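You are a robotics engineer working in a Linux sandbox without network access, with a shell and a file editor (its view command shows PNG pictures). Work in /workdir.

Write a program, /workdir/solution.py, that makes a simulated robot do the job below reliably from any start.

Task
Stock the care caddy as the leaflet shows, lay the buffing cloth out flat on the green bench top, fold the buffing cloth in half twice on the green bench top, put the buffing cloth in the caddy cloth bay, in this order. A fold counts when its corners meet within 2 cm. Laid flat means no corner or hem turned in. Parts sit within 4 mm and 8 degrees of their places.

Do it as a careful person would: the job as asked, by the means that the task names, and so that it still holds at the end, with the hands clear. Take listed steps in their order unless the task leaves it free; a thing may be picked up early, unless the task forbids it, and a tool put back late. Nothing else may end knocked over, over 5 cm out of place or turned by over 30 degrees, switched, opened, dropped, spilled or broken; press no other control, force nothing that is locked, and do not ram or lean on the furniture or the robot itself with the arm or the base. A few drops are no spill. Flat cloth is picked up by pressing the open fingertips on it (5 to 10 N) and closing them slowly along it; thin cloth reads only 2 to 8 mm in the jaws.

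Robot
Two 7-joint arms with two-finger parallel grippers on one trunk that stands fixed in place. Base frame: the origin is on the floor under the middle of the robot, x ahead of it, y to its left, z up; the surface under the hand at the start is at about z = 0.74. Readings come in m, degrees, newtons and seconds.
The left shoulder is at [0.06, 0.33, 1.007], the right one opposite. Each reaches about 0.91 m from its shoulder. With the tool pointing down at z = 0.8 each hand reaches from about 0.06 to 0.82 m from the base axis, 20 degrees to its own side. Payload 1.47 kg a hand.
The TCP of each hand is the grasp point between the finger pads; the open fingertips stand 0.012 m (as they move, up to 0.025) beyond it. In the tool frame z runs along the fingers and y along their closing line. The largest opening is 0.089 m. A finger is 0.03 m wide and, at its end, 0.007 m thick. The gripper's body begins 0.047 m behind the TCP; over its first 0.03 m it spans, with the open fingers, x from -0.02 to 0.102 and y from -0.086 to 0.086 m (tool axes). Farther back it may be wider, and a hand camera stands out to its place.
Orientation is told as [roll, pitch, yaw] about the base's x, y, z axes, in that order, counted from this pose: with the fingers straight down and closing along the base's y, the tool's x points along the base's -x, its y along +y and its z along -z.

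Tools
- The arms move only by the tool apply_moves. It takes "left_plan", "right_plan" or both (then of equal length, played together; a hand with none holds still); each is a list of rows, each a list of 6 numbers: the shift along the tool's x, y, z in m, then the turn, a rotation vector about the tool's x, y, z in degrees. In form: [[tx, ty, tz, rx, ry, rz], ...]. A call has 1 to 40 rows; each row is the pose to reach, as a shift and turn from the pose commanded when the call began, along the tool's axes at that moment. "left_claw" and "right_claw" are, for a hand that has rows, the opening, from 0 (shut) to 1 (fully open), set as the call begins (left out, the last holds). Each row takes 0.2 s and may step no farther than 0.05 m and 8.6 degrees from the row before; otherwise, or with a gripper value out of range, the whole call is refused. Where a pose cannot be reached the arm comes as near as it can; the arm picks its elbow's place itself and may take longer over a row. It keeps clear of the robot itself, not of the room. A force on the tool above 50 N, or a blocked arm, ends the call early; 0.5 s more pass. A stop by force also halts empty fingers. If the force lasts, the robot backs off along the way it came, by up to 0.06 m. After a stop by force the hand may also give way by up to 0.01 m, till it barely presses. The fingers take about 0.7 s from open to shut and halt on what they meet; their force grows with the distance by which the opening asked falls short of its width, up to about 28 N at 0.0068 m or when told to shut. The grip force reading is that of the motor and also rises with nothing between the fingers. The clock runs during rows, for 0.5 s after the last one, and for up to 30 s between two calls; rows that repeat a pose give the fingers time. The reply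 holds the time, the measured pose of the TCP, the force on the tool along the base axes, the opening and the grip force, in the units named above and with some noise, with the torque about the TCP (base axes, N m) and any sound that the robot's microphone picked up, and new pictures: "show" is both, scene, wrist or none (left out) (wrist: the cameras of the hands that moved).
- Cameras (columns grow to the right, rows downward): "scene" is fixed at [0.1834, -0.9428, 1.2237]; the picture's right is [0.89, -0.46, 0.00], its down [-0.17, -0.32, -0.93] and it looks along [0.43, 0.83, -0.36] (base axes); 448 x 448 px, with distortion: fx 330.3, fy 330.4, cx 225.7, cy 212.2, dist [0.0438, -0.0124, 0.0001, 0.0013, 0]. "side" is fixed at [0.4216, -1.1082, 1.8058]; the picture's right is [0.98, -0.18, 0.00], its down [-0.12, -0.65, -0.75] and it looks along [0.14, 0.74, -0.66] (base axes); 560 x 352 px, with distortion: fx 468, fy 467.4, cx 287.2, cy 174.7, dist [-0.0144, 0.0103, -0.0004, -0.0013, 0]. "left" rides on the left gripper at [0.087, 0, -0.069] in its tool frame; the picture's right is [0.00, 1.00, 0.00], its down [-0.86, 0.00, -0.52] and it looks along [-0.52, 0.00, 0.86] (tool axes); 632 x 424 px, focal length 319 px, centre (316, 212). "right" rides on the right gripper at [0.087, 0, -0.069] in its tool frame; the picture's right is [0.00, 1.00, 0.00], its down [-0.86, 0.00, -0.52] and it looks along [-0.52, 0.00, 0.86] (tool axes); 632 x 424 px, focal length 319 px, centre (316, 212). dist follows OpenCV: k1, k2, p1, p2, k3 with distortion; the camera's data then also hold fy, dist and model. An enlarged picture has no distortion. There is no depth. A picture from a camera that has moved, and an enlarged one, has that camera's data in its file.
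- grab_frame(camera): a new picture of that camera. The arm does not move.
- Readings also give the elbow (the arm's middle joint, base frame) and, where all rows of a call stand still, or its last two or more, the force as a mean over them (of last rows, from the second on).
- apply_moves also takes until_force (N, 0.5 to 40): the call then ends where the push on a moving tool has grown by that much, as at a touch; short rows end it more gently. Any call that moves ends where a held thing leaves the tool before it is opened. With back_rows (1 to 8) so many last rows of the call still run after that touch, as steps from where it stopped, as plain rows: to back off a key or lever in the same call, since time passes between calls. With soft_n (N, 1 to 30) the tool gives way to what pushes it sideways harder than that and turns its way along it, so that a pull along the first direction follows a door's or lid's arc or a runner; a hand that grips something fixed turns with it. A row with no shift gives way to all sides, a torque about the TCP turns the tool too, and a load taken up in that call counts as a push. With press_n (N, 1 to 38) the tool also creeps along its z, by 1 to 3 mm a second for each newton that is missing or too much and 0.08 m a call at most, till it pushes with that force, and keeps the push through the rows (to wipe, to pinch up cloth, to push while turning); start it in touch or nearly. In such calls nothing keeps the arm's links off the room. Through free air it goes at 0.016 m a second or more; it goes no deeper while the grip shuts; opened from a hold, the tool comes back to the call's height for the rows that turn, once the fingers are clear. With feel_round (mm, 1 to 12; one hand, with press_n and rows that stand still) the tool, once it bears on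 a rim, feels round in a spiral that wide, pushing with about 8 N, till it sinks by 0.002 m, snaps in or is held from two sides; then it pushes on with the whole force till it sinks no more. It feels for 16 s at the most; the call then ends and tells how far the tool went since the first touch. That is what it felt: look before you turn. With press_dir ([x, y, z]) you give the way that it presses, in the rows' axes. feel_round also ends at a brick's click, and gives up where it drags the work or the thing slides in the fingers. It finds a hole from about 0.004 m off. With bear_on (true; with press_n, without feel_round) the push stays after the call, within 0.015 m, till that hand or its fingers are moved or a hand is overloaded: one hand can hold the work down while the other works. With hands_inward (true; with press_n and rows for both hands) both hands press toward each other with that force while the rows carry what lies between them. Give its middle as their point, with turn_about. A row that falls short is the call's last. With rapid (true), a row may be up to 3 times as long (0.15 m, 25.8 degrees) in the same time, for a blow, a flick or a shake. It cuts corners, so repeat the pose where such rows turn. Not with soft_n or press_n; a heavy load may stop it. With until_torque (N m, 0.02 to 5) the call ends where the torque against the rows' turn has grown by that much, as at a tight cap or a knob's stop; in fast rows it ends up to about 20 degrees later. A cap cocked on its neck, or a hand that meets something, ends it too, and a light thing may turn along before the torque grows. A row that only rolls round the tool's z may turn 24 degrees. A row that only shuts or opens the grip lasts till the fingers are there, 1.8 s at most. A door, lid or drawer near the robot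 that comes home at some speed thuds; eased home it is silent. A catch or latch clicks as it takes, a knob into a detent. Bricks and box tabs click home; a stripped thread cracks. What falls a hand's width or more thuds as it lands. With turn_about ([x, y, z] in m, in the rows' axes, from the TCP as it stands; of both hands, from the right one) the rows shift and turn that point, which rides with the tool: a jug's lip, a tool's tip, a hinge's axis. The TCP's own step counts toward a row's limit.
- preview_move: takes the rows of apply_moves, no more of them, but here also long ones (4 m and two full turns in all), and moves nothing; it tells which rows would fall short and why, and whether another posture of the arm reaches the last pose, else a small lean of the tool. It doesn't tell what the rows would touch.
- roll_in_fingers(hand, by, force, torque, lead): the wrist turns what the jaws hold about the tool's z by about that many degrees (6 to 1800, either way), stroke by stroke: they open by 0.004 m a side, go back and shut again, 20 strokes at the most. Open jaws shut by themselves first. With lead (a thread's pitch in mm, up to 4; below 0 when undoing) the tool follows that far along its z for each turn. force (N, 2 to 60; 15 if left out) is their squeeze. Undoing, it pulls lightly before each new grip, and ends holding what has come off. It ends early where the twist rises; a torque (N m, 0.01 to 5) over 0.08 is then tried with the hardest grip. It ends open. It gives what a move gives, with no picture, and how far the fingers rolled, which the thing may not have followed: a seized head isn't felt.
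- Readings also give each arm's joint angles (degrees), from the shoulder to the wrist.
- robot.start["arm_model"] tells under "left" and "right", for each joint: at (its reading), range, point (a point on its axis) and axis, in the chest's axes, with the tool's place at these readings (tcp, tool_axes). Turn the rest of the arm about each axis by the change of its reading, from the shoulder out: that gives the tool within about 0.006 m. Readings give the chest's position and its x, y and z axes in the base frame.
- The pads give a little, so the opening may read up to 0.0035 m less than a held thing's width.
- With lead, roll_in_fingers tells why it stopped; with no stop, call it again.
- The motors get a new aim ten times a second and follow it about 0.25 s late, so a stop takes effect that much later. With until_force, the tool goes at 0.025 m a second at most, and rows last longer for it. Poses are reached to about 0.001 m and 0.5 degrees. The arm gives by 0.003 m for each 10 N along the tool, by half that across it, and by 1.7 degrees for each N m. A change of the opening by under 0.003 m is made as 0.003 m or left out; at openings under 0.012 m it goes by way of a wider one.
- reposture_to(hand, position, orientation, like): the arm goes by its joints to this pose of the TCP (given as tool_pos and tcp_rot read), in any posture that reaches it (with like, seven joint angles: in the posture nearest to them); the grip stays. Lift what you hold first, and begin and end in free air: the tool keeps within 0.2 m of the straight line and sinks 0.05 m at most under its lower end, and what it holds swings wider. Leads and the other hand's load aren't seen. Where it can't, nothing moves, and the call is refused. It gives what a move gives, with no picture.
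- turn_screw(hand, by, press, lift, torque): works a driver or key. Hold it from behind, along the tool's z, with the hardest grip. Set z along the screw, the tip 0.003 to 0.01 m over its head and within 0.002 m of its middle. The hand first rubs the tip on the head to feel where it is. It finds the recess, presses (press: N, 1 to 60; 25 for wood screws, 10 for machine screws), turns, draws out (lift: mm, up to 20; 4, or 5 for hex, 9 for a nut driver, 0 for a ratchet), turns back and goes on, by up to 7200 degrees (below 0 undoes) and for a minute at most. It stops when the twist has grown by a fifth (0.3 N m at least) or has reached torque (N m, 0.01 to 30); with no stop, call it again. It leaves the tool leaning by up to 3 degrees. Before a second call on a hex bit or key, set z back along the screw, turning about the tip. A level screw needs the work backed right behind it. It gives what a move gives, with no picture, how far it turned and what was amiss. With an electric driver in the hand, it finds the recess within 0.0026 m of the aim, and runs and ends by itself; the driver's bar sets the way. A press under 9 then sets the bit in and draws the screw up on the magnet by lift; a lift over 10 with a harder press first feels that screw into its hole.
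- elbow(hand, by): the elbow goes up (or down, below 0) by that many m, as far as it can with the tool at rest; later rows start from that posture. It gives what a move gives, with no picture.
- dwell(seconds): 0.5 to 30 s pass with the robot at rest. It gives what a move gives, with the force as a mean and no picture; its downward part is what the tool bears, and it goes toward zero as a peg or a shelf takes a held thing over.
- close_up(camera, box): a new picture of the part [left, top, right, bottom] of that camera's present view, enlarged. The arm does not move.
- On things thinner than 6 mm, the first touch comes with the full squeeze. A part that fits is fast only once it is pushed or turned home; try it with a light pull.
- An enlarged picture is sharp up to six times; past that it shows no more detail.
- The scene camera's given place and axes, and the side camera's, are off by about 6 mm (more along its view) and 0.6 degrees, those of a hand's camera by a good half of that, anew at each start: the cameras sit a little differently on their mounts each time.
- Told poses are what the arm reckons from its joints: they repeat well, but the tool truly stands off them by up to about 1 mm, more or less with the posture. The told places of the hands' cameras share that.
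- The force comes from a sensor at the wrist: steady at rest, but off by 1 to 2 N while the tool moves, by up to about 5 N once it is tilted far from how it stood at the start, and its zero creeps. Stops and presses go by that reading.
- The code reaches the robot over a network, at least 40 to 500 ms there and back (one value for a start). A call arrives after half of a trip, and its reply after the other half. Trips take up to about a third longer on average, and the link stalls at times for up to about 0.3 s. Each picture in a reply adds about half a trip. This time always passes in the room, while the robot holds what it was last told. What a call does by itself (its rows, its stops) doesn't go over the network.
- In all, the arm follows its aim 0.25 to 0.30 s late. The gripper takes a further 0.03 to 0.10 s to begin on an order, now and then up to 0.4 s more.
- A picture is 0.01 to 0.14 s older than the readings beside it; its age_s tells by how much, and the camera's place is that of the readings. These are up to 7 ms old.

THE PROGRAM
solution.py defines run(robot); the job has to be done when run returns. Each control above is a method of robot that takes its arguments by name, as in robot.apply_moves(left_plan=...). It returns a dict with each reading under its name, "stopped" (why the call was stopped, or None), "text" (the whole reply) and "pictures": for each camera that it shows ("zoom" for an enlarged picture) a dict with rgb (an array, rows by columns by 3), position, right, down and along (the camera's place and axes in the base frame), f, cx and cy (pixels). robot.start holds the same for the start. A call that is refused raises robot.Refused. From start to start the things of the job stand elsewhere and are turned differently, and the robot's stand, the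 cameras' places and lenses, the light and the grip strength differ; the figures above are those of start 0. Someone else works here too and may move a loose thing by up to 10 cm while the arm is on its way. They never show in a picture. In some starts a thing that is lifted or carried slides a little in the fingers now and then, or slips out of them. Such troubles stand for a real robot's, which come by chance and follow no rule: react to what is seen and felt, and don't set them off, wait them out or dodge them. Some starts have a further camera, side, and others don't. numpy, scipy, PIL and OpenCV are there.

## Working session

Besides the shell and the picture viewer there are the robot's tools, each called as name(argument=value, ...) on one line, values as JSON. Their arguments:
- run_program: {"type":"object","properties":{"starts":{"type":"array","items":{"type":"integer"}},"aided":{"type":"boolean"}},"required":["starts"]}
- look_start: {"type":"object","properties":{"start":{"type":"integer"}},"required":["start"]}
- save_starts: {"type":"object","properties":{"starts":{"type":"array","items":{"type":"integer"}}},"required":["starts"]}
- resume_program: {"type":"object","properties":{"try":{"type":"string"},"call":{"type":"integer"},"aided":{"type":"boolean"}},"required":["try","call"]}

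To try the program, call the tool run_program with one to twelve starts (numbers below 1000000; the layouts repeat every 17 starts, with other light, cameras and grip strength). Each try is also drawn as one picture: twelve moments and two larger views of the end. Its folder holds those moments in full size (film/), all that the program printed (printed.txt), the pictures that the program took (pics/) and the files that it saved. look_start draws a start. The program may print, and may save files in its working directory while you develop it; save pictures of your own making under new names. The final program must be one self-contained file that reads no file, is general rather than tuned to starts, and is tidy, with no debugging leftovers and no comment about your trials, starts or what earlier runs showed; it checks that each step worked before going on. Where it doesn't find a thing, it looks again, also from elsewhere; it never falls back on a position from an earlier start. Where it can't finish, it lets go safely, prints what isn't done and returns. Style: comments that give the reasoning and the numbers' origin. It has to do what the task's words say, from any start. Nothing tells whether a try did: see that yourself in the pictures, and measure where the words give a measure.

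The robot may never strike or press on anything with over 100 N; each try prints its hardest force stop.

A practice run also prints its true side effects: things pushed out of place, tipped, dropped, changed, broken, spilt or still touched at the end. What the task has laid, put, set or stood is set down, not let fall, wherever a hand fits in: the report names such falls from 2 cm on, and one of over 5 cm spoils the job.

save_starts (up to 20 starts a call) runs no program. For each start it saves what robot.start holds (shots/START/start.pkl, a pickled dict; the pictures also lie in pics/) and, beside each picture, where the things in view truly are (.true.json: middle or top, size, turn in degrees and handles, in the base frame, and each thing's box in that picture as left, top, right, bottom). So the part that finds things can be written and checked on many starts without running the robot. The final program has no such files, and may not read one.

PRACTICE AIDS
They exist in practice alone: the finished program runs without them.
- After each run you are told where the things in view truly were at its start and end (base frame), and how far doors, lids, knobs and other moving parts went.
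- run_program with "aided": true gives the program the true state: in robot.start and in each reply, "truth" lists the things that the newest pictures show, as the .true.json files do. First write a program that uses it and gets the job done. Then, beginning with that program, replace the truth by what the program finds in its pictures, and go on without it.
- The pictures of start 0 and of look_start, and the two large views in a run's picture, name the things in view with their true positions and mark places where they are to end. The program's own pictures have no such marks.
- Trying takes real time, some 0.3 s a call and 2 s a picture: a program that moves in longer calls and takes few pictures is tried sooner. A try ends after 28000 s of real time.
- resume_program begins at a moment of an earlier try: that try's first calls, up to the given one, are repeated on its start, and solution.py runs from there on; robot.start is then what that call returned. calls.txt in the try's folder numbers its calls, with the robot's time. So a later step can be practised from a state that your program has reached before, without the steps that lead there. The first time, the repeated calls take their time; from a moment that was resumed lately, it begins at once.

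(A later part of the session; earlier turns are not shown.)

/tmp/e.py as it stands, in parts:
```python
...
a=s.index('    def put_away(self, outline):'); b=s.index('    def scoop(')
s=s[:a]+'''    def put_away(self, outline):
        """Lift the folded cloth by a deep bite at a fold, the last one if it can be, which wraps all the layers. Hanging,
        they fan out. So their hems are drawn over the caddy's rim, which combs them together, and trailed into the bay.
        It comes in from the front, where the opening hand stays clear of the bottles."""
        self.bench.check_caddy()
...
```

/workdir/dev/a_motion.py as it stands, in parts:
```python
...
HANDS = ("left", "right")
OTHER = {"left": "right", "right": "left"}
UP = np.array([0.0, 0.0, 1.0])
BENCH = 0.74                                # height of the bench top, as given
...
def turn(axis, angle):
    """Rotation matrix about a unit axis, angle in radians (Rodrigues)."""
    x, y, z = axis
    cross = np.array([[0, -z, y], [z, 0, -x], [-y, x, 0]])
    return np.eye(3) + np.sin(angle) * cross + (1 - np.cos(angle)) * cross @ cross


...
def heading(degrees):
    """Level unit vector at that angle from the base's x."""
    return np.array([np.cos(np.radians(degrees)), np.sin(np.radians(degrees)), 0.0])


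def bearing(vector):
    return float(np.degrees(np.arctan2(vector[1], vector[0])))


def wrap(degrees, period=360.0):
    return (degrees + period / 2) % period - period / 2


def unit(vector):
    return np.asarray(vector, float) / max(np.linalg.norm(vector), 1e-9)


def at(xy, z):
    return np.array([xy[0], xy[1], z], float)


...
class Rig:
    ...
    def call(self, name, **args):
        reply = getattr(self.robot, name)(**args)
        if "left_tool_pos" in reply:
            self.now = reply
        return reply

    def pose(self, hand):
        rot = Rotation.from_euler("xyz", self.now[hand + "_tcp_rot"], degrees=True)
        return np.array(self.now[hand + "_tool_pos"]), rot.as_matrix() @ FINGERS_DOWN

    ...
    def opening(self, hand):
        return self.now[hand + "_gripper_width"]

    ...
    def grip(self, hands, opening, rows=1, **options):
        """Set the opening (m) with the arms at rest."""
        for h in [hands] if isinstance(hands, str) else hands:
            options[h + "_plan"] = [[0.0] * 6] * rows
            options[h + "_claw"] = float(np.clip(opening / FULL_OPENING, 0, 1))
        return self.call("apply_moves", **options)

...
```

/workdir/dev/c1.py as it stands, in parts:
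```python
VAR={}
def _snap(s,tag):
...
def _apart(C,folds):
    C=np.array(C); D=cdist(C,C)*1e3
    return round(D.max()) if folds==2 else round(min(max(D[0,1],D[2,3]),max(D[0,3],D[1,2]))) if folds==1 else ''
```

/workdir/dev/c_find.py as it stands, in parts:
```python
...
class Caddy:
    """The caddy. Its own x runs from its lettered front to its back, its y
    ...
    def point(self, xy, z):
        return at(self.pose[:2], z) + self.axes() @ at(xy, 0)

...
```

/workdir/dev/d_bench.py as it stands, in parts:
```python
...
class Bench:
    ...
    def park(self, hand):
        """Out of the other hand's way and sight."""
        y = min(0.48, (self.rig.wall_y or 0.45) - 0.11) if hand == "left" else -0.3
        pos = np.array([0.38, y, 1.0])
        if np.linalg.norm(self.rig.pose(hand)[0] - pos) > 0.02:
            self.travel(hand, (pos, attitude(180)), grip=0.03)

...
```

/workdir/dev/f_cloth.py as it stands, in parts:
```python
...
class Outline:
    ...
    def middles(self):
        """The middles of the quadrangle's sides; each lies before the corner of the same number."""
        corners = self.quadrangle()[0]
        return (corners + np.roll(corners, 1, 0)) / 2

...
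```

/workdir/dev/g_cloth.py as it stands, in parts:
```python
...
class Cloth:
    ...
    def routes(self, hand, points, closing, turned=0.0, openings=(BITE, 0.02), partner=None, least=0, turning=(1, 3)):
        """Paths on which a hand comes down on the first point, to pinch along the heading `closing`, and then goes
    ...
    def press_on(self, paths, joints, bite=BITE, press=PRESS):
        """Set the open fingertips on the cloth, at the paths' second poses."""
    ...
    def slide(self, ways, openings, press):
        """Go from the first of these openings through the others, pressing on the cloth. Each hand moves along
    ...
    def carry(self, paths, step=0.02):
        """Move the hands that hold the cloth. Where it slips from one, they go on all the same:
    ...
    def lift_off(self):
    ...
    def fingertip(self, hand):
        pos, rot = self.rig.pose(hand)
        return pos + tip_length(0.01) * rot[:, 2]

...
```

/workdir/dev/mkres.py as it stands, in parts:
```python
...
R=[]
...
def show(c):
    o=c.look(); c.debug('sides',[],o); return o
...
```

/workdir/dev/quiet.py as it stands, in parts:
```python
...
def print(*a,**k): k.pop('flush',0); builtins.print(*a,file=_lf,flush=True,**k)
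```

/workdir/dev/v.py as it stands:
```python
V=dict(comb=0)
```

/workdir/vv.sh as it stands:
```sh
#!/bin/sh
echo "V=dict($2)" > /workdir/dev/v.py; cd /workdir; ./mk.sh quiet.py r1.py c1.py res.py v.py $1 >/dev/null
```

```bash
cd /workdir; cat dev/c1.py dev/dbg.py dev/quiet.py dev/r1.py dev/res.py dev/mkres.py dev/x27.py dev/x22.py dev/rows.py dev/story.py dev/sum.py dev/h_run.py
```

```text
VAR={}
def _snap(s,tag):
    g=s.rig; cam='side' if 'side' in g.robot.start['pictures'] or getattr(g,'hasside',False) else 'scene'
    if not hasattr(g,'sv'): g.sv=View(g.robot.start['pictures'].get(cam) or g.call('grab_frame',camera=cam)['pictures'][cam])
    hs=list(s.holding) or None
    c=np.mean([s.fingertip(h) for h in hs],0) if hs else s.spot.copy(); c=(c+at(s.middle,(c[2]+BENCH)/2))/2
    u=g.sv.project(c); r=g.sv.f*0.22/np.linalg.norm(c-g.sv.pos); H,W=g.sv.rgb.shape[:2]
    u=np.clip(u,[1.5*r,r],[W-1.5*r,H-r])
    p=g.call('close_up',camera=cam,box=[int(u[0]-1.5*r),int(u[1]-r),int(u[0]+1.5*r),int(u[1]+r)])['pictures']['zoom']
    pickle.dump(dict(pic=p,truth=dict(g.truth)),open(f'x{g.n:03d}_{tag}.pkl','wb'))
def _cd(s,tag,hands,*a):
    r=s.rig.now; f=lambda v:np.round(np.array(v)*1e3).astype(int).tolist()
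    if tag=='sides':
        o=a[0]; q,stray=o.quadrangle(); t=s.rig.truth.get('buffing cloth'); s.open=1 if s.folds else o.area/SIDE**2
        print(f"#{s.rig.n} t={r['clock']:.0f} LOOK folds={s.folds} open={o.area/SIDE**2:.2f} whole={o.whole} sides",f(np.linalg.norm(q-np.roll(q,1,0),axis=1)),'stray',f(stray),'mid',f(o.centre[:2]),*(['truth',f(t['own_corners']),t['lies_open'],t['top_z'],'apart',_apart(t['own_corners'],s.folds)] if t else []))
        return
    if tag not in ('carried','open','op','up'): print(f"#{s.rig.n} t={r['clock']:.0f} {tag}",*[f"{h[0]}{f(s.fingertip(h))} yaw{bearing(-s.rig.pose(h)[1][:,0])%360:.0f} ln{np.degrees(np.arccos(-s.rig.pose(h)[1][2,2])):.0f} sw{np.degrees(Chain.swivel(s.rig.chain[h].forward(s.rig.joints()[h])[2])):.0f} F{r[h+'_wrist_force']} w{r[h+'_gripper_width']*1e3:.1f}" for h in hands],*[f(x) for x in a])
    if tag in SNAP and s.folds: _snap(s,tag)
    if tag in WRIST:
        for h in hands:
            p=s.rig.call('close_up',camera=h,box=[136,120,496,360])['pictures']['zoom']; pickle.dump(dict(pic=p),open(f'w{s.rig.n:03d}_{tag}_{h[0]}.pkl','wb'))
SNAP=(); WRIST=('scoop',)
Cloth.debug=_cd; Cloth.variant=lambda s,k,d:VAR.get(k,d)
VAR['rounds']=20
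def run(robot):
    b=Bench(robot); g=b.rig
    try:
        b.look_round(); print('cad',b.caddy.pose*[1e3,1e3,57.3],round(b.caddy.misfit,2),[p.key for p in b.parts if p.pose is None],b.front,g.wall_y)
        Stocker(b).stock()
    except Exception: print(traceback.format_exc()[-900:])
    try:
        print('CLOTH',g.n)
        Cloth(b).stow(); print('DONE')
    except Exception: print(traceback.format_exc()[-900:])
    for h in HANDS: b.park(h)
    print('rt',round(time.time()-g.t0),g.now['clock'],[p.key for p in b.parts if not p.seated])

def _apart(C,folds):
    C=np.array(C); D=cdist(C,C)*1e3
    return round(D.max()) if folds==2 else round(min(max(D[0,1],D[2,3]),max(D[0,3],D[1,2]))) if folds==1 else ''


# ======================= DEBUG =======================
import time,pickle,traceback
np.set_printoptions(precision=1,suppress=True,linewidth=170)
_Rig=Rig
class Rig(_Rig):
    def __init__(s,robot):
        super().__init__(robot); s.truth={}; s.t0=time.time(); s.n=0; s.note(robot.start); s.tag=''; s.log=[]
    def note(s,r):
        for t in r.get('truth') or []: s.truth[t['name']]=t
    def call(s,name,**a):
        if name=='reposture_to' and np.abs(np.radians(a['like'])-s.joints()[a['hand']]).max()>1: print('   WIDE',s.n+1,a['hand'],np.degrees(s.joints()[a['hand']]).round(),np.round(a['like']),a['position'])
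        try: r=super().call(name,**a)
        except s.robot.Refused as e: print('   REFUSED',name,e,a.get('hand'),a.get('like'),np.degrees(s.joints()[a.get('hand','left')])); raise
        s.note(r); s.n+=1
        if 'other arm' in r['text']: print('   ARMS',round(s.room(s.joints(),[]),3),[np.degrees(q).round().tolist() for q in s.joints().values()])
        for l in r['text'].split('\n'):
            if not l.startswith(('left_','right_','clock','chest','stops so far','taken','left joints allow','right joints allow')) and 'times; it has' not in l and 'as much as was asked' not in l and l.strip(): s.log.append(f'{s.n} {l}'); QUIET and any(q in l for q in QUIET) or print('   !',s.n,l[:160])
        return r
    def say(s,tag,h):
        r=s.now
        print(f"#{s.n} {tag} t={r['clock']} rt={time.time()-s.t0:.0f} {h[0]} p={r[h+'_tool_pos']} F={r[h+'_wrist_force']} w={r[h+'_gripper_width']} g={r[h+'_finger_force']} sw={np.degrees(Chain.swivel(s.chain[h].forward(s.joints()[h])[2])):.0f}",flush=True)
    def cloth(s):
        t=s.truth['buffing cloth']; print('  cloth',t['own_corners'],t['lies_open'],t['top_z']); return np.array(t['own_corners'])
    def play(s,paths,**k):
        try: return super().play(paths,**k)
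        except Failed:
            J=s.joints(); rows=s.rows({h:s.pose(h) for h in paths},paths,0.04,10.)
            for ps in zip(*rows.values()):
                J2=dict(J,**{h:s.chain[h].solve(J[h],*p) for h,p in zip(rows,ps)}); bad=any(q is None for q in J2.values())
                if bad or s.slack(J2,rows)<0 or s.room(J2,rows)<0.008:
                    print('   WHY',list(rows),[(p[0]*1000).round() for p in ps],[np.degrees(q).round() for q in J.values()],None if bad else (round(s.slack(J2,rows),2),round(s.room(J2,rows),3))); break
                J=J2
            raise
QUIET=[]
_hand_view=hand_view
def hand_view(rig,hand,reply=None):
    reply=reply or rig.call('grab_frame',camera=hand)
    v=_hand_view(rig,hand,reply); v.n=rig.n
    import sys
    pickle.dump(dict(pic=reply['pictures'].get('zoom') or reply['pictures'][hand],hand=hand,mount=rig.mount[hand],light=v.light,read={k:x for k,x in rig.now.items() if k not in('pictures','text')},truth=dict(rig.truth),who=sys._getframe(1).f_code.co_name),open(f'p{rig.n:03d}{hand[0]}.pkl','wb'))
    return v
# all prints go to a file, not to the reply
import builtins
_lf=open('log.txt','w')
def print(*a,**k): k.pop('flush',0); builtins.print(*a,file=_lf,flush=True,**k)
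def _tr(s,g):
    t=s.rig.truth.get(g.part.name)
    if not t: return ''
    f,a=g.part_at(*s.rig.pose('right')); return (np.array(t['centre'])-f-a[:,2]*g.part.shape.height/2)@s.rig.pose('right')[1]*1e3,t['tilt']
def _d0(s,L):
    g=L['grasp']; print(f"#{s.rig.n} {g.part.key} up={g.part.upright()} yaw{g.yaw} p{g.pitch} sure={g.part.sure:.2f} low",(L['pose'][0]-g.part.pose[0])@L['rot']*1e3,round(L['agreed'],2),L['stopped'] or '')
def _d(s,L):
    g=L['grasp']; print(f"     held w={s.rig.opening('right')} dy={s.dy*1e3:.1f}",L['values']*[1e3,57.3],'match %.2f still %.2f'%(L['match'],L['still']),'true',*_tr(s,g))
def _d2(s,L):
    g=L['grasp']; f=g.part_at(*s.rig.pose('right'))[0]; print('     in:',L['miss'][:2]*1e3,(f-L['seat'])*1e3,'misfit',round(s.bench.misfit,2),'t',s.rig.now['clock'])
Stocker.debug=_d; Stocker.debug2=_d2; Stocker.debug0=_d0
def run(robot):
    b=Bench(robot)
    try:
        b.look_round(); print('cad',b.caddy.pose*[1e3,1e3,57.3],round(b.caddy.misfit,2),[p.key for p in b.parts if p.pose is None])
        Stocker(b).stock()
    except Exception: print(traceback.format_exc()[-600:])
    print('rt',round(time.time()-b.rig.t0),b.rig.now['clock'],[p.key for p in b.parts if not p.seated])

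RES=[(349.7, 'mid2', [0.582, -0.202, 0.0], 0.32799999999999996, 0.465, [0.7950000000000004, -0.019999999999999574, -0.15721975511965977], [-0.0017631498604575861, -0.003125851746071797, -0.0036970261173708578, -0.0016833186144210362, -0.004354119888630835, -0.002287636646796725], True, [0.595, 0.162, 0.743])]
def run(robot):
    b=Bench.__new__(Bench); g=b.rig=Rig(robot); b.steps=leaflet_steps(); b.parts=sum(b.steps,[])
    t=g.call('dwell',seconds=0.5)['clock']; _,fn,cad,b.front,g.wall_y,lf,mt,g.hasside,sp=min(RES,key=lambda r:abs(r[0]+1-t))
    b.caddy=Caddy(cad); b.leaflet=np.array(lf); g.obstacles=Leaflet.blocks(b.leaflet); g.mount['right']=np.array(mt)
    for p in b.parts: p.pose=p.seat(b.caddy); p.seated=True
    c=Cloth(b); c.spot=at(sp,BENCH); print(fn,time.strftime('%X'))
    try: globals()[fn](c,b,g)
    except Exception: print(traceback.format_exc()[-900:])
    print('rt',round(time.time()-g.t0),g.now['clock']-t,time.strftime('%X'))
def show(c):
    o=c.look(); c.debug('sides',[],o); return o
# mkres.py RUN/S@CALL=fn ... -> dev/res.py : benches as those runs knew them, picked by the clock
exec(open('/workdir/dev/ld.py').read())
import os
R=[]
for spec in sys.argv[1:]:
    spec,fn=spec.split('='); run,call=spec.split('@'); run=run.replace('/','_start'); n=int(run.split('start')[1]); call=int(call)
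    t=float([l for l in open(f'runs/{run}/calls.txt') if l.split()[0]==str(call)][0].split()[1])
    ds=[pickle.load(open(f,'rb')) for f in sorted(glob.glob(f'runs/{run}/p*r.pkl'))]; d=([x for x in ds if x['read']['clock']<=t+1] or ds)[-1]
    g,vs,T=shot(n%17); lf=Leaflet.find(vs); c0=T['care caddy']['centre']; c=d['truth'].get('care caddy') or T['care caddy']
    sp=(d['truth'].get('buffing cloth') or T['buffing cloth'])['centre']
    R.append((t,fn,[c['centre'][0],c['centre'][1],float(np.radians(c['yaw']+90))],c0[0]-0.254,c0[1]+0.667,lf.tolist(),d['mount'].tolist(),'side' in g.robot.start['pictures'],list(sp)))
open('/workdir/dev/res.py','w').write(f'''
RES={R!r}
def run(robot):
    b=Bench.__new__(Bench); g=b.rig=Rig(robot); b.steps=leaflet_steps(); b.parts=sum(b.steps,[])
    t=g.call('dwell',seconds=0.5)['clock']; _,fn,cad,b.front,g.wall_y,lf,mt,g.hasside,sp=min(RES,key=lambda r:abs(r[0]+1-t))
    b.caddy=Caddy(cad); b.leaflet=np.array(lf); g.obstacles=Leaflet.blocks(b.leaflet); g.mount['right']=np.array(mt)
    for p in b.parts: p.pose=p.seat(b.caddy); p.seated=True
    c=Cloth(b); c.spot=at(sp,BENCH); print(fn,time.strftime('%X'))
    try: globals()[fn](c,b,g)
    except Exception: print(traceback.format_exc()[-900:])
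    print('rt',round(time.time()-g.t0),g.now['clock']-t,time.strftime('%X'))
def show(c):
    o=c.look(); c.debug('sides',[],o); return o
''')
print([r[:2] for r in R])
SNAP=V.get('snap',()); WRIST=V.get('wrist',()); VAR.update(V)
def wr(c,tag,h,box=(106,100,526,380)):
    g=c.rig; p=g.call('close_up',camera=h,box=list(box))['pictures']['zoom']; pickle.dump(dict(pic=p),open(f'w{g.n:03d}_{tag}.pkl','wb'))
def tc(c): return np.round(np.array(c.rig.truth['buffing cloth']['own_corners'])*1e3).astype(int).tolist()
def tries(c,b,g):
    c.folds=1; o=show(c); print(V); m=o.middles(); b.park('right'); h='left'
    ends=sorted(max(m[0::2],m[1::2],key=lambda e:np.linalg.norm(e[0]-e[1])),key=lambda p:p[1])
    for k,(end,along,taken,bite,tilt,press) in enumerate(V['tries']):
        hem,target=ends[end],ends[1-end]; way=unit(target-hem)
        start=at(hem+along*np.cross(UP,way)+taken*way,BENCH)
        plan=c.plan({h:c.routes(h,[start-bite/2*way,start+0.03*UP],bearing(way),openings=(bite,0.02))}); P=plan[0][h]
        P[1]=(P[1][0],turn(np.cross(way,UP),np.radians(tilt))@P[1][1])
        c.press_on(*plan,bite=bite,press=press); ops=np.linspace(bite,0,int(bite/0.011)+2)
        c.slide({h:way},ops,press); g.grip(h,0,rows=4,press_n=press); w1=g.opening(h)
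        d=0.04*UP+0.012*way; g.go(h,g.pose(h)[0]+d,step=0.01,anyway=True); w2=g.opening(h)
        wr(c,f'{k}_{w1*1e3:.1f}_{w2*1e3:.1f}',h); _snap(c,'up'); print((end,along,taken,bite,tilt,press),w1,w2,tc(c))
        g.go(h,g.pose(h)[0]-d,step=0.01,anyway=True)
        c.slide({h:-way},np.linspace(0.012,min(bite+0.005,0.089),5),3); c.lift_off()
    show(c)
def step(c,h,P,at=()):
    for i,p in enumerate(P):
        c.carry({h:[p]})
        if i in at: _snap(c,f'c{i}'); print(i,tc(c),np.round(c.fingertip(h)*1e3).tolist(),c.rig.opening(h))
def mid2(c,b,g):
    c.folds=1; o=show(c); print(V); m=o.middles(); b.park('right'); h='left'; bite=V.get('bite',0.085); press=V.get('press',10)
    ends=sorted(max(m[0::2],m[1::2],key=lambda e:np.linalg.norm(e[0]-e[1])),key=lambda p:p[1]); w0=unit(ends[1]-ends[0])
    p=at((ends[0]+ends[1])/2,BENCH)+V.get('along',0)*np.cross(w0,UP); l=SIDE/2-bite/2; cad=b.caddy
    if V.get('comb'):
        way=heading(np.degrees(cad.pose[2])+90); rim=at(cad.point(Caddy.BAY,0)+(Caddy.BAY_HALF+0.006)*way,Caddy.TOP); comb=rim+(l-0.015)*UP; end=at(rim+(l+0.04)*way,BENCH)
        pts=[p,p+(l+0.06)*UP,at(rim-0.05*way,BENCH+l+0.06),comb-0.05*way,comb+0.04*way,rim+(l+0.003)*(0.8*way+0.6*UP),end-0.015*way+0.05*UP,end+0.014*UP,end+0.045*way+0.016*UP]
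    else:
        way=w0; end=p+(SIDE/4-bite/2+V.get('shift',0))*way
        pts=[p,p+0.1*UP,end+(l+0.03)*(UP-way),end-0.04*way+0.032*UP,end+0.014*UP,end+0.045*way+0.016*UP]
    plan=c.plan({h:c.routes(h,pts,bearing(w0),wrap(bearing(way)-bearing(w0)),openings=(bite,0.02))}); P=plan[0][h]
    c.press_on(*plan,bite=bite,press=press); ops=np.linspace(bite,0,V.get('n',9))
    c.slide({h:0*way},ops,press); g.grip(h,0,rows=4,press_n=press); wr(c,'shut_%.1f'%(g.opening(h)*1e3),h)
    step(c,h,P[2:-1],V.get('at',(0,1,2,3))); c.unroll(plan[0]); c.folds=2; c.spot=end-0.03*way; show(c)
SNAP=V.get('snap',('shut','laid')); WRIST=V.get('wrist',('laid','open')); VAR.update(V)
def rest(c,b,g):
    c.folds=V.get('folds'); c.spot=np.array(V.get('spot',c.spot))
    try: c.stow(); print('DONE')
    except Failed: show(c)

def two(c,b,g):
    c.folds=1; c.fold_again(show(c)); c.put_away(show(c)); show(c)
def one(c,b,g):
    c.folds=2; c.put_away(show(c)); show(c)
# rows.py RUN/S ... : per run one row of close-ups/snapshots and the last top view
exec(open('/workdir/dev/ld.py').read())
import os
rows=[]; W,H=map(int,os.environ.get('S','300x200').split('x'))
for spec in sys.argv[1:]:
    run=glob.glob('runs/'+(spec.replace('/','_start') if '/' in spec else spec+'_*'))[0]; row=[]; first=not os.environ.get('FIRST')
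    for f in sorted(glob.glob(run+'/[wx]*.pkl')+glob.glob(run+'/p*r.pkl'),key=lambda f:int(os.path.basename(f)[1:4])):
        b=os.path.basename(f)
        if b[0]=='p':
            v=load(f)
            if v.f<345: continue
            if first: first=False; continue
            o=outline_of(v); im=draw_outline(v,o,v.d['truth'].get('buffing cloth',{}).get('own_corners'),size=H,span=max(0.21,np.ptp(o.points,axis=0).max()+0.04)); im=np.hstack([im,np.zeros((H,W-H,3),np.uint8)])
        else: im=cv2.resize(pickle.load(open(f,'rb'))['pic']['rgb'][:,:,::-1],(W,H),interpolation=cv2.INTER_AREA)
        cv2.putText(im,spec+' '+b[1:-4],(4,16),0,0.5,(255,255,255),2); row.append(im)
    n=1980//W; rows+=[row[k:k+n] for k in range(0,len(row),n)]
    print(spec,''.join(l[:230].rstrip()+'\n' for l in list(open(run+'/log.txt'))[1:] if not l.startswith('rt')))
n=max(map(len,rows)); montage([x for r in rows for x in r+[r[0]*0]*(n-len(r))],n,size=(W,H))
# story.py RUN_startS [from [to]]: top views and side snapshots in order
exec(open('/workdir/dev/ld.py').read())
import os
ims=[]; N=int(os.environ.get('N',330))
for spec in sys.argv[1:]:
    run,*r=spec.split(':'); lo=int(r[0]) if r and r[0] else 0; hi=int(r[1]) if len(r)>1 else 9999
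    run=run.replace('/','_start')
    fs=sorted(glob.glob(f'runs/{run}/p*r.pkl')+([] if os.environ.get('TOP') else glob.glob(f'runs/{run}/x*.pkl')),key=lambda f:int(os.path.basename(f)[1:4]))
    for f in fs:
        b=os.path.basename(f); n=int(b[1:4])
        if not lo<=n<=hi: continue
        if b[0]=='x':
            im=pickle.load(open(f,'rb'))['pic']['rgb'][:,:,::-1]; h,w=im.shape[:2]; im=np.ascontiguousarray(im[:,max(w-h,0)//2:max(w-h,0)//2+h])
        else:
            d=pickle.load(open(f,'rb'))
            if d['who'] not in ('look','enlarged') or d['pic']['f']<345: continue
            v=load(f); o=outline_of(v)
            if o is None: continue
            im=draw_outline(v,o,d['truth'].get('buffing cloth',{}).get('own_corners'),size=N,span=max(0.25,np.ptp(o.points,axis=0).max()+0.07))
        im=cv2.resize(im,(N,N),interpolation=cv2.INTER_AREA); cv2.putText(im,run.split('start')[1]+' '+b[1:-4],(4,16),0,0.5,(255,255,255),2); ims.append(im)
montage(ims,min(1980//N,len(ims)),size=(N,N)); print(len(ims))
import sys,glob,re
for d in sorted(glob.glob(f'/workdir/runs/{sys.argv[1]}_*'),key=lambda s:int(s.split('start')[1])):
    out=[]
    for l in open(d+'/log.txt'):
        if 'LOOK' in l:
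            m=re.search(r'folds=(\w+) open=([\d.]+)',l); out.append(('F'+m[1]+':' if m[1]!='None' else '')+m[2].lstrip('0'))
        elif ' chose ' in l:
            v=eval('['+l.split('] [')[-1]); out.append(('I' if v[3] else 'a')+('<' if v[1]<0 else '>')+(str(v[0]) if v[0] else '')+('s' if v[2]<200 else ''))
        elif ' wipe ' in l: out.append('W%d'%l.count('['))
        elif ' fold ' in l: out.append('fold')
        elif ' away ' in l: out.append('away')
        elif ' trail ' in l: out.append('T')
        elif ' stretched' in l: out[-1]+='+'
        elif 'With the cloth' in l: out.append('!!'+l[16:50].strip())
        elif 'BOXED' in l: out.append('BOX')
        elif l.startswith('DONE'): out.append('DONE')
        elif l.startswith('rt'): out.append(l.strip())
        elif 'Error' in l or 'Failed:' in l: out.append('['+l.strip()[-60:]+']')
    print(d.split('/')[-1],' '.join(out))


# ---------------------------------------------------------------------------
# The job
# ---------------------------------------------------------------------------
def run(robot):
    bench = Bench(robot)
    try:
        bench.look_round()
        Stocker(bench).stock()
        Cloth(bench).stow()
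    except (Failed, robot.Refused) as trouble:
        print(f"Not done: {trouble}.")
    for hand in HANDS:
        bench.park(hand)
```

```bash
cd /workdir; cat dev/d_bench.py; cat dev/ld.py; sed -i "s/^QUIET=\[\]/QUIET=['head pan','hardest press']/" dev/dbg.py; cat dev/quiet.py | head; grep -n QUIET dev/*.py | cut -c1-200
```

```text
# ---------------------------------------------------------------------------
# What is known of the room, and getting about in it
# ---------------------------------------------------------------------------
HOVER = 0.90        # TCP height at which the fingertips clear the tallest bottle by 0.02 m


class Bench:
    """Looks round, keeps track of the things, and takes the hands from place to place."""

    def __init__(self, robot):
        self.rig = Rig(robot)
        self.steps = leaflet_steps()
        self.parts = sum(self.steps, [])
        self.caddy = self.leaflet = self.front = self.heap = None
        self.views = [hand_view(self.rig, hand, robot.start) for hand in HANDS]
        self.map_room()

    # -- the room ---------------------------------------------------------------
    def map_room(self):
        """The bench's edges, the leaflet and the caddy, from the pictures so far."""
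        front, left = green_edges(self.views)
        self.front = self.front if front is None else front
        if left is not None:
            self.rig.wall_y = left - 0.012      # the edge is good to that much
        self.leaflet = Leaflet.find(self.views)
        self.rig.obstacles = [] if self.leaflet is None else Leaflet.blocks(self.leaflet)
        self.caddy = self.caddy or Caddy.find(self.views)

    def get_ready(self):
        """The hands start with joint 7 near its end, where the elbows would swing out. The left elbow has
        to pass the upright to get to its place; with the hand high and well out, that swings it least."""
        rig = self.rig
        rig.play({"left": [(at((0.48, rig.pose("left")[0][1]), 1.07), attitude(150))],
                  "right": [(rig.pose("right")[0], attitude(-120))]})
        for hand in HANDS:
            rig.swing_elbow(hand)

    def look_round(self):
        """Get the arms ready, find the caddy and measure the cameras' mounts on it."""
        rig = self.rig
        self.get_ready()
        if rig.wall_y is None:
            self.views.append(self.look_from("left", [(rig.pose("left")[0], attitude(90))]))
            self.map_room()
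        self.park("left")
        for spot in ((0.55, -0.15), (0.55, 0.1), (0.5, -0.4)):
            if self.caddy is None:
                self.views.append(self.overview("right", spot, 0.42))
                self.map_room()
        if self.caddy is None:
            raise Failed("the caddy is not to be seen")
        self.calibrate()
        self.views.append(self.overview("right", self.caddy.point((-0.10, 0.06), BENCH), 0.42))
        self.map_room()
        for part in self.parts:
            best = 0.0
            for view in self.views[::-1]:
                pose, value = part.find(view, self.mask(view, part), self.floor()) if best < 0.6 else (None, 0)
                if pose is not None and value > best:
                    part.pose, best = pose, value

    def calibrate(self):
        """Pockets leave 1 mm of play and the camera's place is told to 3.5 mm only.
        Seen from three sides, the caddy's edges give both its pose and that error."""
        centre = self.caddy.point((0, -0.08), HOVER + 0.01)
        azimuth = bearing(centre - self.rig.chain["right"].shoulder)
        views = [self.look_from("right", [self.leant("right", centre - back * heading(yaw), attitude(yaw))
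                                          for back in (0.0, 0.03, -0.03, 0.06)])
                 for yaw in azimuth + np.array([290, 180, 70])]
        self.caddy = Caddy.find(views, self.caddy.pose[:2])
        if self.caddy is None:
            raise Failed("the caddy is not to be seen")
        self.caddy.fit(views)
        self.rig.mount["right"] = self.caddy.fit(views, mount=np.zeros(6))
        self.views[HANDS.index("right")].seat(self.rig.mount["right"])
        self.views += views

    # -- getting about ----------------------------------------------------------
    def leant(self, hand, pos, rot):
        """The pose, with the fingers leant outward (or, close by, inward) as
        far as the arm's reach needs; or None."""
        outward = at(pos - self.rig.chain[hand].shoulder, 0)
        for lean in np.radians([0, 10, 20, 30]) * np.sign(np.linalg.norm(outward) - 0.45):
            pose = pos, turn(np.cross(unit(outward), UP), lean) @ rot
            if self.rig.fits(hand, [pose]):
                return pose
        return None

    def travel(self, hand, pose, **options):
        """Go to a pose above the things on the bench; if the straight way is barred,
        by way of a point where the arm and the wrist are in the middle of their ranges."""
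        rig, shoulder = self.rig, self.rig.chain[hand].shoulder
        pos, rot = rig.pose(hand)
        if pos[2] < HOVER - 0.05:
            path = {hand: [self.leant(hand, at(pos, HOVER), rot) or (at(pos, HOVER), rot)]}
            rig.prepare(path)
            rig.play(path, anyway=True)

        def via(end, height):
            azimuth = bearing(end[0] - shoulder)
            point = at(shoulder + 0.42 * heading(azimuth), max(end[0][2], height))
            point[1] = min(point[1], (rig.wall_y or 1) - 0.2)
            return point, attitude(azimuth + 180)

        for _ in range(3):
            usual = rig.swing_elbow(hand, tolerance=25 if hand == "right" else 60)
            start = rig.pose(hand)
            paths = [[pose]] + [[via(end, height) for end in ends] + [pose]
                                for height in (0.98, 1.12) for ends in ([pose], [start], [start, pose])]
            path = next((path for path in paths if usual and rig.prepare({hand: path})), None)
            if path is not None or not rig.fits(hand, [pose]):
                break
            # Boxed in at the edge of its range: toward that middle there is always more room.
            print("   BOXED", hand)
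            middle = via(start, 1.1)[0], attitude(bearing(-start[1][:, 0]))
            rig.go(hand, *between(start, middle, 0.5, 0)[:2], step=0.015, degrees=4, anyway=True)
        reply = rig.play({hand: path or [pose]}, **options)
        if reply["stopped"] or np.linalg.norm(rig.pose(hand)[0] - pose[0]) > 0.01:
            raise Failed(f"the {hand} hand did not get to {np.round(pose[0], 3)}")

    def park(self, hand):
        """Out of the other hand's way and sight."""
        y = min(0.48, (self.rig.wall_y or 0.45) - 0.11) if hand == "left" else -0.3
        pos = np.array([0.38, y, 1.0])
        if np.linalg.norm(self.rig.pose(hand)[0] - pos) > 0.02:
            self.travel(hand, (pos, attitude(180)), grip=0.03)

    def look_from(self, hand, poses):
        """A picture from the first of these poses that the arm can take."""
        for pose in poses:
            if pose is not None and self.rig.fits(hand, [pose]):
                self.travel(hand, pose, hold=1)
                return hand_view(self.rig, hand)
        raise Failed(f"the {hand} hand cannot get its camera there")

    def overview(self, hand, spot, height, yaws=(180, 150, 210, 120, 240), lean=18):
        """A picture from `height` above the bench, nearly straight down on the spot."""
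        poses = []
        for back in (0.0, 0.05, 0.1, 0.15):
            for yaw in yaws:
                rot = attitude(yaw, lean, yaw + 180)
                eye = at(spot, BENCH + height) - (back, 0, 0)
                poses.append((eye - rot @ CAMERA_AT, rot))
        return self.look_from(hand, poses)

    # -- the things -------------------------------------------------------------
    def floor(self, near=None, radius=0.0):
        """Points 4 mm apart where a loose part can be: on the bench, on the caddy or in its bay."""
        points = level_grid(*REACHED, 0.004, BENCH).reshape(-1, 3)
        if near is not None:
            points = points[np.linalg.norm(points[:, :2] - near[:2], axis=1) < radius]
        # The bench goes on 0.02 m in front of its green top.
        keep = ((points[:, 0] > (self.front or 0) - 0.015) & (points[:, 1] < (self.rig.wall_y or 1))
                & (np.abs(points[:, 1] - self.caddy.pose[1] - 0.1) < 0.5))
        for block in self.rig.obstacles:
            keep &= block.distance(points) > 0.006
        points[:, 2] = self.caddy.height(points)
        return points[keep]

    def mask(self, view, but=None):
        """The picture without the leaflet, and without the parts that stand in front of `but`."""
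        def away(part):
            return np.inf if part is None or part.pose is None else np.linalg.norm((part.pose[0] - view.pos)[:2])

        bodies = [block.points() for block in self.rig.obstacles]
        if but is not None and but.shape.main == "grey" and self.front is not None:
            # The room's floor, seen past the bench's front, is grey too.
            bodies.append(level_grid((self.front - 0.62, -1), (self.front, 1), 0.04, BENCH).reshape(-1, 3))
        for part in self.parts:
            if away(part) < away(but):
                bodies += part.shape.bodies(*part.pose)
        return view.without(bodies, margin=2)

    def note_parts(self, view, parts, fallen=False):
        """Update these parts' poses from a picture; gives those that it shows."""
        shown = []
        for part in parts:
            mask, found = self.mask(view, part), (None, 0)
            if part.pose is not None:
                middle = part.block().centre
                found = part.find(view, mask, self.floor(middle, 0.012), not part.upright())
            if found[0] is None:
                found = max((part.find(view, mask, self.floor(), f) for f in {False, fallen}), key=lambda r: r[1])
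            if found[0] is not None:
                part.pose, part.sure = found
                shown.append(part)
        return shown

    def hunt(self, part, last=None):
        """Look for a part, standing or fallen, from one place after another."""
        last = last if part.pose is None else part.pose[0]
        part.pose = None
        spots = [self.caddy.point(xy, BENCH) for xy in ((-0.15, -0.08), (-0.1, 0.25), (0.05, -0.15))]
        for yaws in ((180, 150, 210), (100, 120, 80), (270, 250, 290)):
            for spot in ([] if last is None else [last + 0.09 * heading(yaws[0] + 180)]) + spots:
                try:
                    view = self.overview("right", spot, 0.34, yaws, lean=8)
                except Failed:
                    continue
                self.note_parts(view, [p for p in self.parts if p is not part and not p.seated])
                if self.note_parts(view, [part], fallen=True):
                    return
        raise Failed(f"the {part.name} is not to be seen")

    def clearance(self, points, poses, but=None):
        """The least distance of these points, taken to each of the poses, from the
        other things. The caddy and the bench count 0.01 m more: nothing there tips over."""
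        points = np.vstack([pos + points @ rot.T for pos, rot in poses])
        blocks = self.rig.obstacles + [p.block() for p in self.parts if p is not but and p.pose is not None]
        firm = min(self.caddy.distance(points).min(), points[:, 2].min() - BENCH)
        return min([block.distance(points).min() for block in blocks] + [firm + 0.01 * (firm > 0.001)])

    def free_spots(self, part):
        """A few places on the green top, near the part, that are well clear of everything else."""
        points = level_grid((self.front + 0.05, self.caddy.pose[1] - 0.2),
                            (self.caddy.pose[0] + 0.05, self.caddy.pose[1] + 0.35), 0.02, BENCH).reshape(-1, 3)
        blocks = self.rig.obstacles + [p.block() for p in self.parts if p is not part and p.pose is not None]
        room = np.min([block.distance(points) for block in blocks + [self.caddy]], 0)
        merit = np.minimum(room, 0.07) - 0.1 * np.linalg.norm(points - part.pose[0], axis=1)
        spots = []
        for point in points[np.argsort(-merit)]:
            if len(spots) < 4 and all(np.linalg.norm(point - spot) > 0.05 for spot in spots):
                spots.append(point)
        return spots

    def recheck_caddy(self, view):
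        """Fit the caddy's pose afresh to a close picture. False, with the caddy
        found anew, if it is not where it was."""
        filled, mask = [p.key for p in self.parts if p.seated], self.mask(view)
        fresh = Caddy(self.caddy.pose)
        fresh.fit([view], [mask], filled)
        if fresh.misfit > 0.6:
            fresh = Caddy.find([view], self.caddy.pose[:2]) or fresh
            fresh.fit([view], [mask], filled)
        moved = np.linalg.norm((fresh.pose - self.caddy.pose) * (1, 1, 0.1))
        self.misfit = fresh.misfit
        if fresh.misfit < 0.6:
            self.caddy = fresh
            for part in self.parts:
                part.pose = part.seat(fresh) if part.seated else part.pose
        return moved < 0.004 or fresh.misfit > 0.6

    def check_caddy(self):
        """Look whether someone has moved the caddy; if so, look again where it is now."""
        self.park("left")
        for _ in range(3):
            if self.recheck_caddy(self.overview("right", self.caddy.point((0, 0), BENCH), 0.38)):
                return

    def shows_seated(self, view, part):
        """Whether the part's edges above the rim are where they are when it stands in its pocket."""
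        seat, mask = part.seat(self.caddy), self.mask(view, part)
        pose, agreed = part.refine(view, mask, seat, 0.004, part.depth + 0.001)
        likeness = part.shape.likeness(view, pose[0][None], pose[1], mask, part.depth + 0.001)[0]
        print('     seat',part.key,(pose[0]-seat[0])*1e3,round(agreed,2),round(likeness,2))
        return agreed > 0.4 and likeness > 0.2 and np.linalg.norm(pose[0] - seat[0]) < 0.0025
import sys,pickle,glob,json,time
exec(''.join(open(f'/workdir/dev/{n}.py').read() for n in ('a_motion','b_view','c_find')))
np.set_printoptions(precision=2,suppress=True,linewidth=170)
class FakeRobot: pass
def shot(s):
    d=pickle.load(open(f'/workdir/shots/{s}/start.pkl','rb')); T={}
    for f in glob.glob(f'/workdir/shots/{s}/pics/*.true.json'):
        for t in json.load(open(f))['things']: T[t['name']]=t
    r=FakeRobot(); r.start=d; g=Rig(r)
    return g,[hand_view(g,h,d) for h in HANDS],T
def load(f):
    d=pickle.load(open(f,'rb')); v=View(d['pic'],d['mount'],d['light']); h=d['hand']; r=d['read']
    rot=Rotation.from_euler('xyz',r[h+'_tcp_rot'],degrees=True).as_matrix()@FINGERS_DOWN; pos=np.array(r[h+'_tool_pos'])
    v.free=v.without([pos+box_points(b,0.02)@rot.T for b in hand_boxes(r[h+'_gripper_width'])[:10]],margin=4 if d['mount'].any() else 14)
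    v.tool=pos,rot; v.d=d
    return v
def montage(ims,cols,name='v/a.png',size=(500,336)):
    ims=[cv2.resize(i,size,interpolation=cv2.INTER_AREA) for i in ims]
    while len(ims)%cols: ims.append(ims[0]*0)
    cv2.imwrite(name,np.vstack([np.hstack(ims[k:k+cols]) for k in range(0,len(ims),cols)]))
exec(open('/workdir/dev/f_cloth.py').read())
def outline_of(v,z=BENCH+0.002):
    m=v.free.copy(); T=v.d['truth'].get('care caddy')
    cube=np.indices((2,2,2)).reshape(3,-1).T*2-1
    wood=v.without([np.array(T['centre'])+cube*[0.1,0.166,0.017]],base=np.ones_like(m))==0 if T else m<-1
    p=Outline.paint(v,m,wood); return None if p is None else Outline(v,p,m,z)
def draw_outline(v,o,truth=None,size=500,span=0.42,c=None,marks=()):
    c=o.middle if c is None else c; k=size/span
    G=np.stack(np.meshgrid(c[0]+(size/2-np.arange(size))/k,c[1]+(size/2-np.arange(size))/k,indexing='ij'),-1); G=np.dstack([G,np.full((size,size),c[2])])
    im=np.ascontiguousarray(v.sample(v.rgb,v.project(G))[:,:,::-1]); P=lambda p:(int(round(size/2-(p[1]-c[1])*k)),int(round(size/2-(p[0]-c[0])*k)))
    if o is not None:
        for p in o.points[::4]: cv2.circle(im,P(p),0,(255,255,255),-1)
        for t in o.tips():
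            cv2.line(im,P(t.point),P(t.point-0.012*t.inward),(0,0,255),1); cv2.putText(im,'%.2f'%t.merit if t.merit>0.02 else '',P(t.point-0.022*t.inward+(0,0.012,0)),0,0.42,(0,255,255),1)
    for i,p in enumerate(truth if truth is not None else []):
        q=v.onto(v.project(np.array(p)),c[2]); cv2.circle(im,P(q),5,(255,0,0),1); cv2.putText(im,str(i),(P(q)[0]+5,P(q)[1]+14),0,0.45,(255,0,0),1)
    for p in marks: cv2.drawMarker(im,P(p),(255,0,255),cv2.MARKER_CROSS,10,2)
    return im
# all prints go to a file, not to the reply
import builtins
_lf=open('log.txt','w')
def print(*a,**k): k.pop('flush',0); builtins.print(*a,file=_lf,flush=True,**k)
dev/dbg.py:19:            if not l.startswith(('left_','right_','clock','chest','stops so far','taken','left joints allow','right joints allow')) and 'times; it has' not in l and 'as much as was asked
dev/dbg.py:36:QUIET=['head pan','hardest press']
```

```bash
cd /workdir; cat > dev/x28.py <<'E'
SNAP=V.get('snap',()); WRIST=V.get('wrist',()); VAR.update(V)
def wr(c,tag,h,box=(106,100,526,380)):
    g=c.rig; p=g.call('close_up',camera=h,box=list(box))['pictures']['zoom']; pickle.dump(dict(pic=p),open(f'w{g.n:03d}_{tag}.pkl','wb'))
def tc(c): return np.round(np.array(c.rig.truth['buffing cloth']['own_corners'])*1e3).astype(int).tolist()
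def ap(c): return _apart(c.rig.truth['buffing cloth']['own_corners'],c.folds)
def step(c,P,at=()):
    for i in range(len(next(iter(P.values())))):
        c.carry({h:[p[i]] for h,p in P.items()})
        if i in at: _snap(c,f'c{i}'); print(i,tc(c),ap(c),[(np.round(c.fingertip(h)*1e3).tolist(),c.rig.opening(h)) for h in P])
def omega(c,b,g):
    c.folds=2; o=show(c); print(V); m=o.middles(); bite=V.get('bite',0.085); press=V.get('press',10); cad=b.caddy
    mid=at(m.mean(0),BENCH); C=np.mean(g.truth['buffing cloth']['own_corners'],0)
    axes=sorted([unit(m[0]-m[2]),unit(m[1]-m[3])],key=lambda a:-abs(a[0])); axes=[a*np.sign(a@(C-mid)) for a in axes]
    u,v=axes[::V.get('axis',1)]; p=mid+V.get('du',0)*u+V.get('dv',0)*v
    way=heading(np.degrees(cad.pose[2])); bay=cad.point(Caddy.BAY,Caddy.BAY_FLOOR)
    for h in HANDS[::-1]:
        b.park(OTHER[h]); turned=wrap(bearing(way)-bearing(u),180); R=turn(UP,np.radians(turned)); e=bay+R@(p-mid)
        pts=[p,p+0.1*UP,e+0.1*UP,e+0.035*UP,e+0.014*UP]
        plan=c.plan({h:c.routes(h,pts,bearing(u),turned,openings=(bite,bite),turning=(2,3))})
        if plan: break
    P=plan[0][h]; print(h,turned)
    c.press_on(*plan,bite=bite,press=press); ops=np.linspace(bite,0,V.get('n',9))
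    c.slide({h:0*way},ops,press); g.grip(h,0,rows=4,press_n=press); wr(c,'shut_%.1f'%(g.opening(h)*1e3),h); _snap(c,'shut'); print(tc(c),ap(c))
    step(c,{h:P[2:]},(0,1)); rp=V.get('rp',8)
    g.grip(h,0,rows=6,press_n=rp); wr(c,'down',h); print(tc(c),ap(c))
    c.slide({h:0*way},np.linspace(0.005,bite,V.get('m',7)),rp); wr(c,'open',h); print(tc(c),ap(c)); c.lift_off(); c.spot=bay; show(c)
E
python3 dev/mkres.py 083/24@482=omega 060/2@255=omega 068/5@320=omega; ./vv.sh x28.py "axis=1"
```

```text
[(896.6, 'omega'), (412.3, 'omega'), (517.4, 'omega')]
```

resume_program(try="083_start24", call=482, aided=true)

```text
start 24: the program ran to its end; ended at 956 s after 42 calls; force stops 0; side effects: none; picture: runs/086_start24/film.png
truly, at the start (base frame, m): guitar polish bottle middle [0.365, -0.163, 0.796], turned -120.0 degrees; lemon oil bottle middle [0.333, -0.273, 0.789], turned 77.0 degrees; fret paste tin middle [0.32, 0.146, 0.753], turned -50.0 degrees; string cleaner stick middle [0.285, -0.28, 0.78], turned -107.0 degrees; fret eraser middle [0.343, -0.029, 0.754], turned 161.0 degrees; dusting brush middle [0.341, 0.026, 0.79], turned -79.0 degrees; buffing cloth middle [0.458, 0.246, 0.763], its own corners [[0.408, 0.25, 0.741], [0.428, 0.142, 0.741], [0.392, 0.236, 0.796], [0.547, 0.356, 0.741]], 23% lying open; green bench top top [0.677, 0.135, 0.74], turned 90.0 degrees; caddy cloth bay top [0.532, -0.036, 0.746], turned 90.0 degrees; care caddy middle [0.532, -0.102, 0.757], turned -90.0 degrees; care kit leaflet middle [0.841, -0.05, 0.873], turned -89.0 degrees
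truly, at the end (base frame, m): guitar polish bottle middle [0.599, -0.23, 0.804], turned -120.0 degrees; lemon oil bottle middle [0.599, -0.162, 0.797], turned 137.0 degrees; fret paste tin middle [0.533, -0.229, 0.775], turned 91.0 degrees; string cleaner stick middle [0.536, -0.161, 0.788], turned 173.0 degrees; fret eraser middle [0.466, -0.227, 0.774], turned 90.0 degrees; dusting brush middle [0.472, -0.16, 0.798], turned -79.0 degrees; buffing cloth middle [0.539, -0.048, 0.761], its own corners [[0.547, -0.001, 0.748], [0.604, 0.021, 0.747], [0.595, 0.02, 0.749], [0.528, -0.01, 0.747]], 21% lying open; green bench top top [0.677, 0.135, 0.74], turned 90.0 degrees; caddy cloth bay top [0.532, -0.036, 0.746], turned 90.0 degrees; care caddy middle [0.532, -0.102, 0.757], turned -90.0 degrees
```

```bash
cd /workdir; S=390x260 python3 dev/rows.py 086
```

```text
086 #5 t=903 LOOK folds=2 open=0.26 whole=True sides [150, 148, 150, 153] stray 4 mid [504, 340] truth [[573, 415, 742], [575, 415, 749], [566, 411, 749], [570, 412, 741]] 0.27 0.758 apart 11
{'axis': 1}
right -1.851360898617159
[[553, 426, 743], [555, 426, 748], [551, 416, 749], [550, 423, 741]] 12
0 [[513, 409, 780], [528, 410, 787], [522, 404, 798], [502, 399, 775]] 31 [([501.0, 347.0, 837.0], 0.0069)]
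1 [[542, -2, 768], [556, 0, 772], [550, -1, 783], [529, -11, 767]] 30 [([533.0, -35.0, 846.0], 0.0069)]
[[544, 3, 747], [593, 6, 747], [583, 5, 772], [524, -10, 747]] 71
[[548, 0, 747], [605, 22, 747], [594, 20, 751], [528, -10, 747]] 83
#42 t=955 LOOK folds=2 open=0.17 whole=True sides [127, 84, 157, 140] stray 24 mid [546, -39] truth [[547, -1, 748], [604, 21, 747], [595, 20, 749], [528, -10, 747]] 0.21 0.803 apart 82
```

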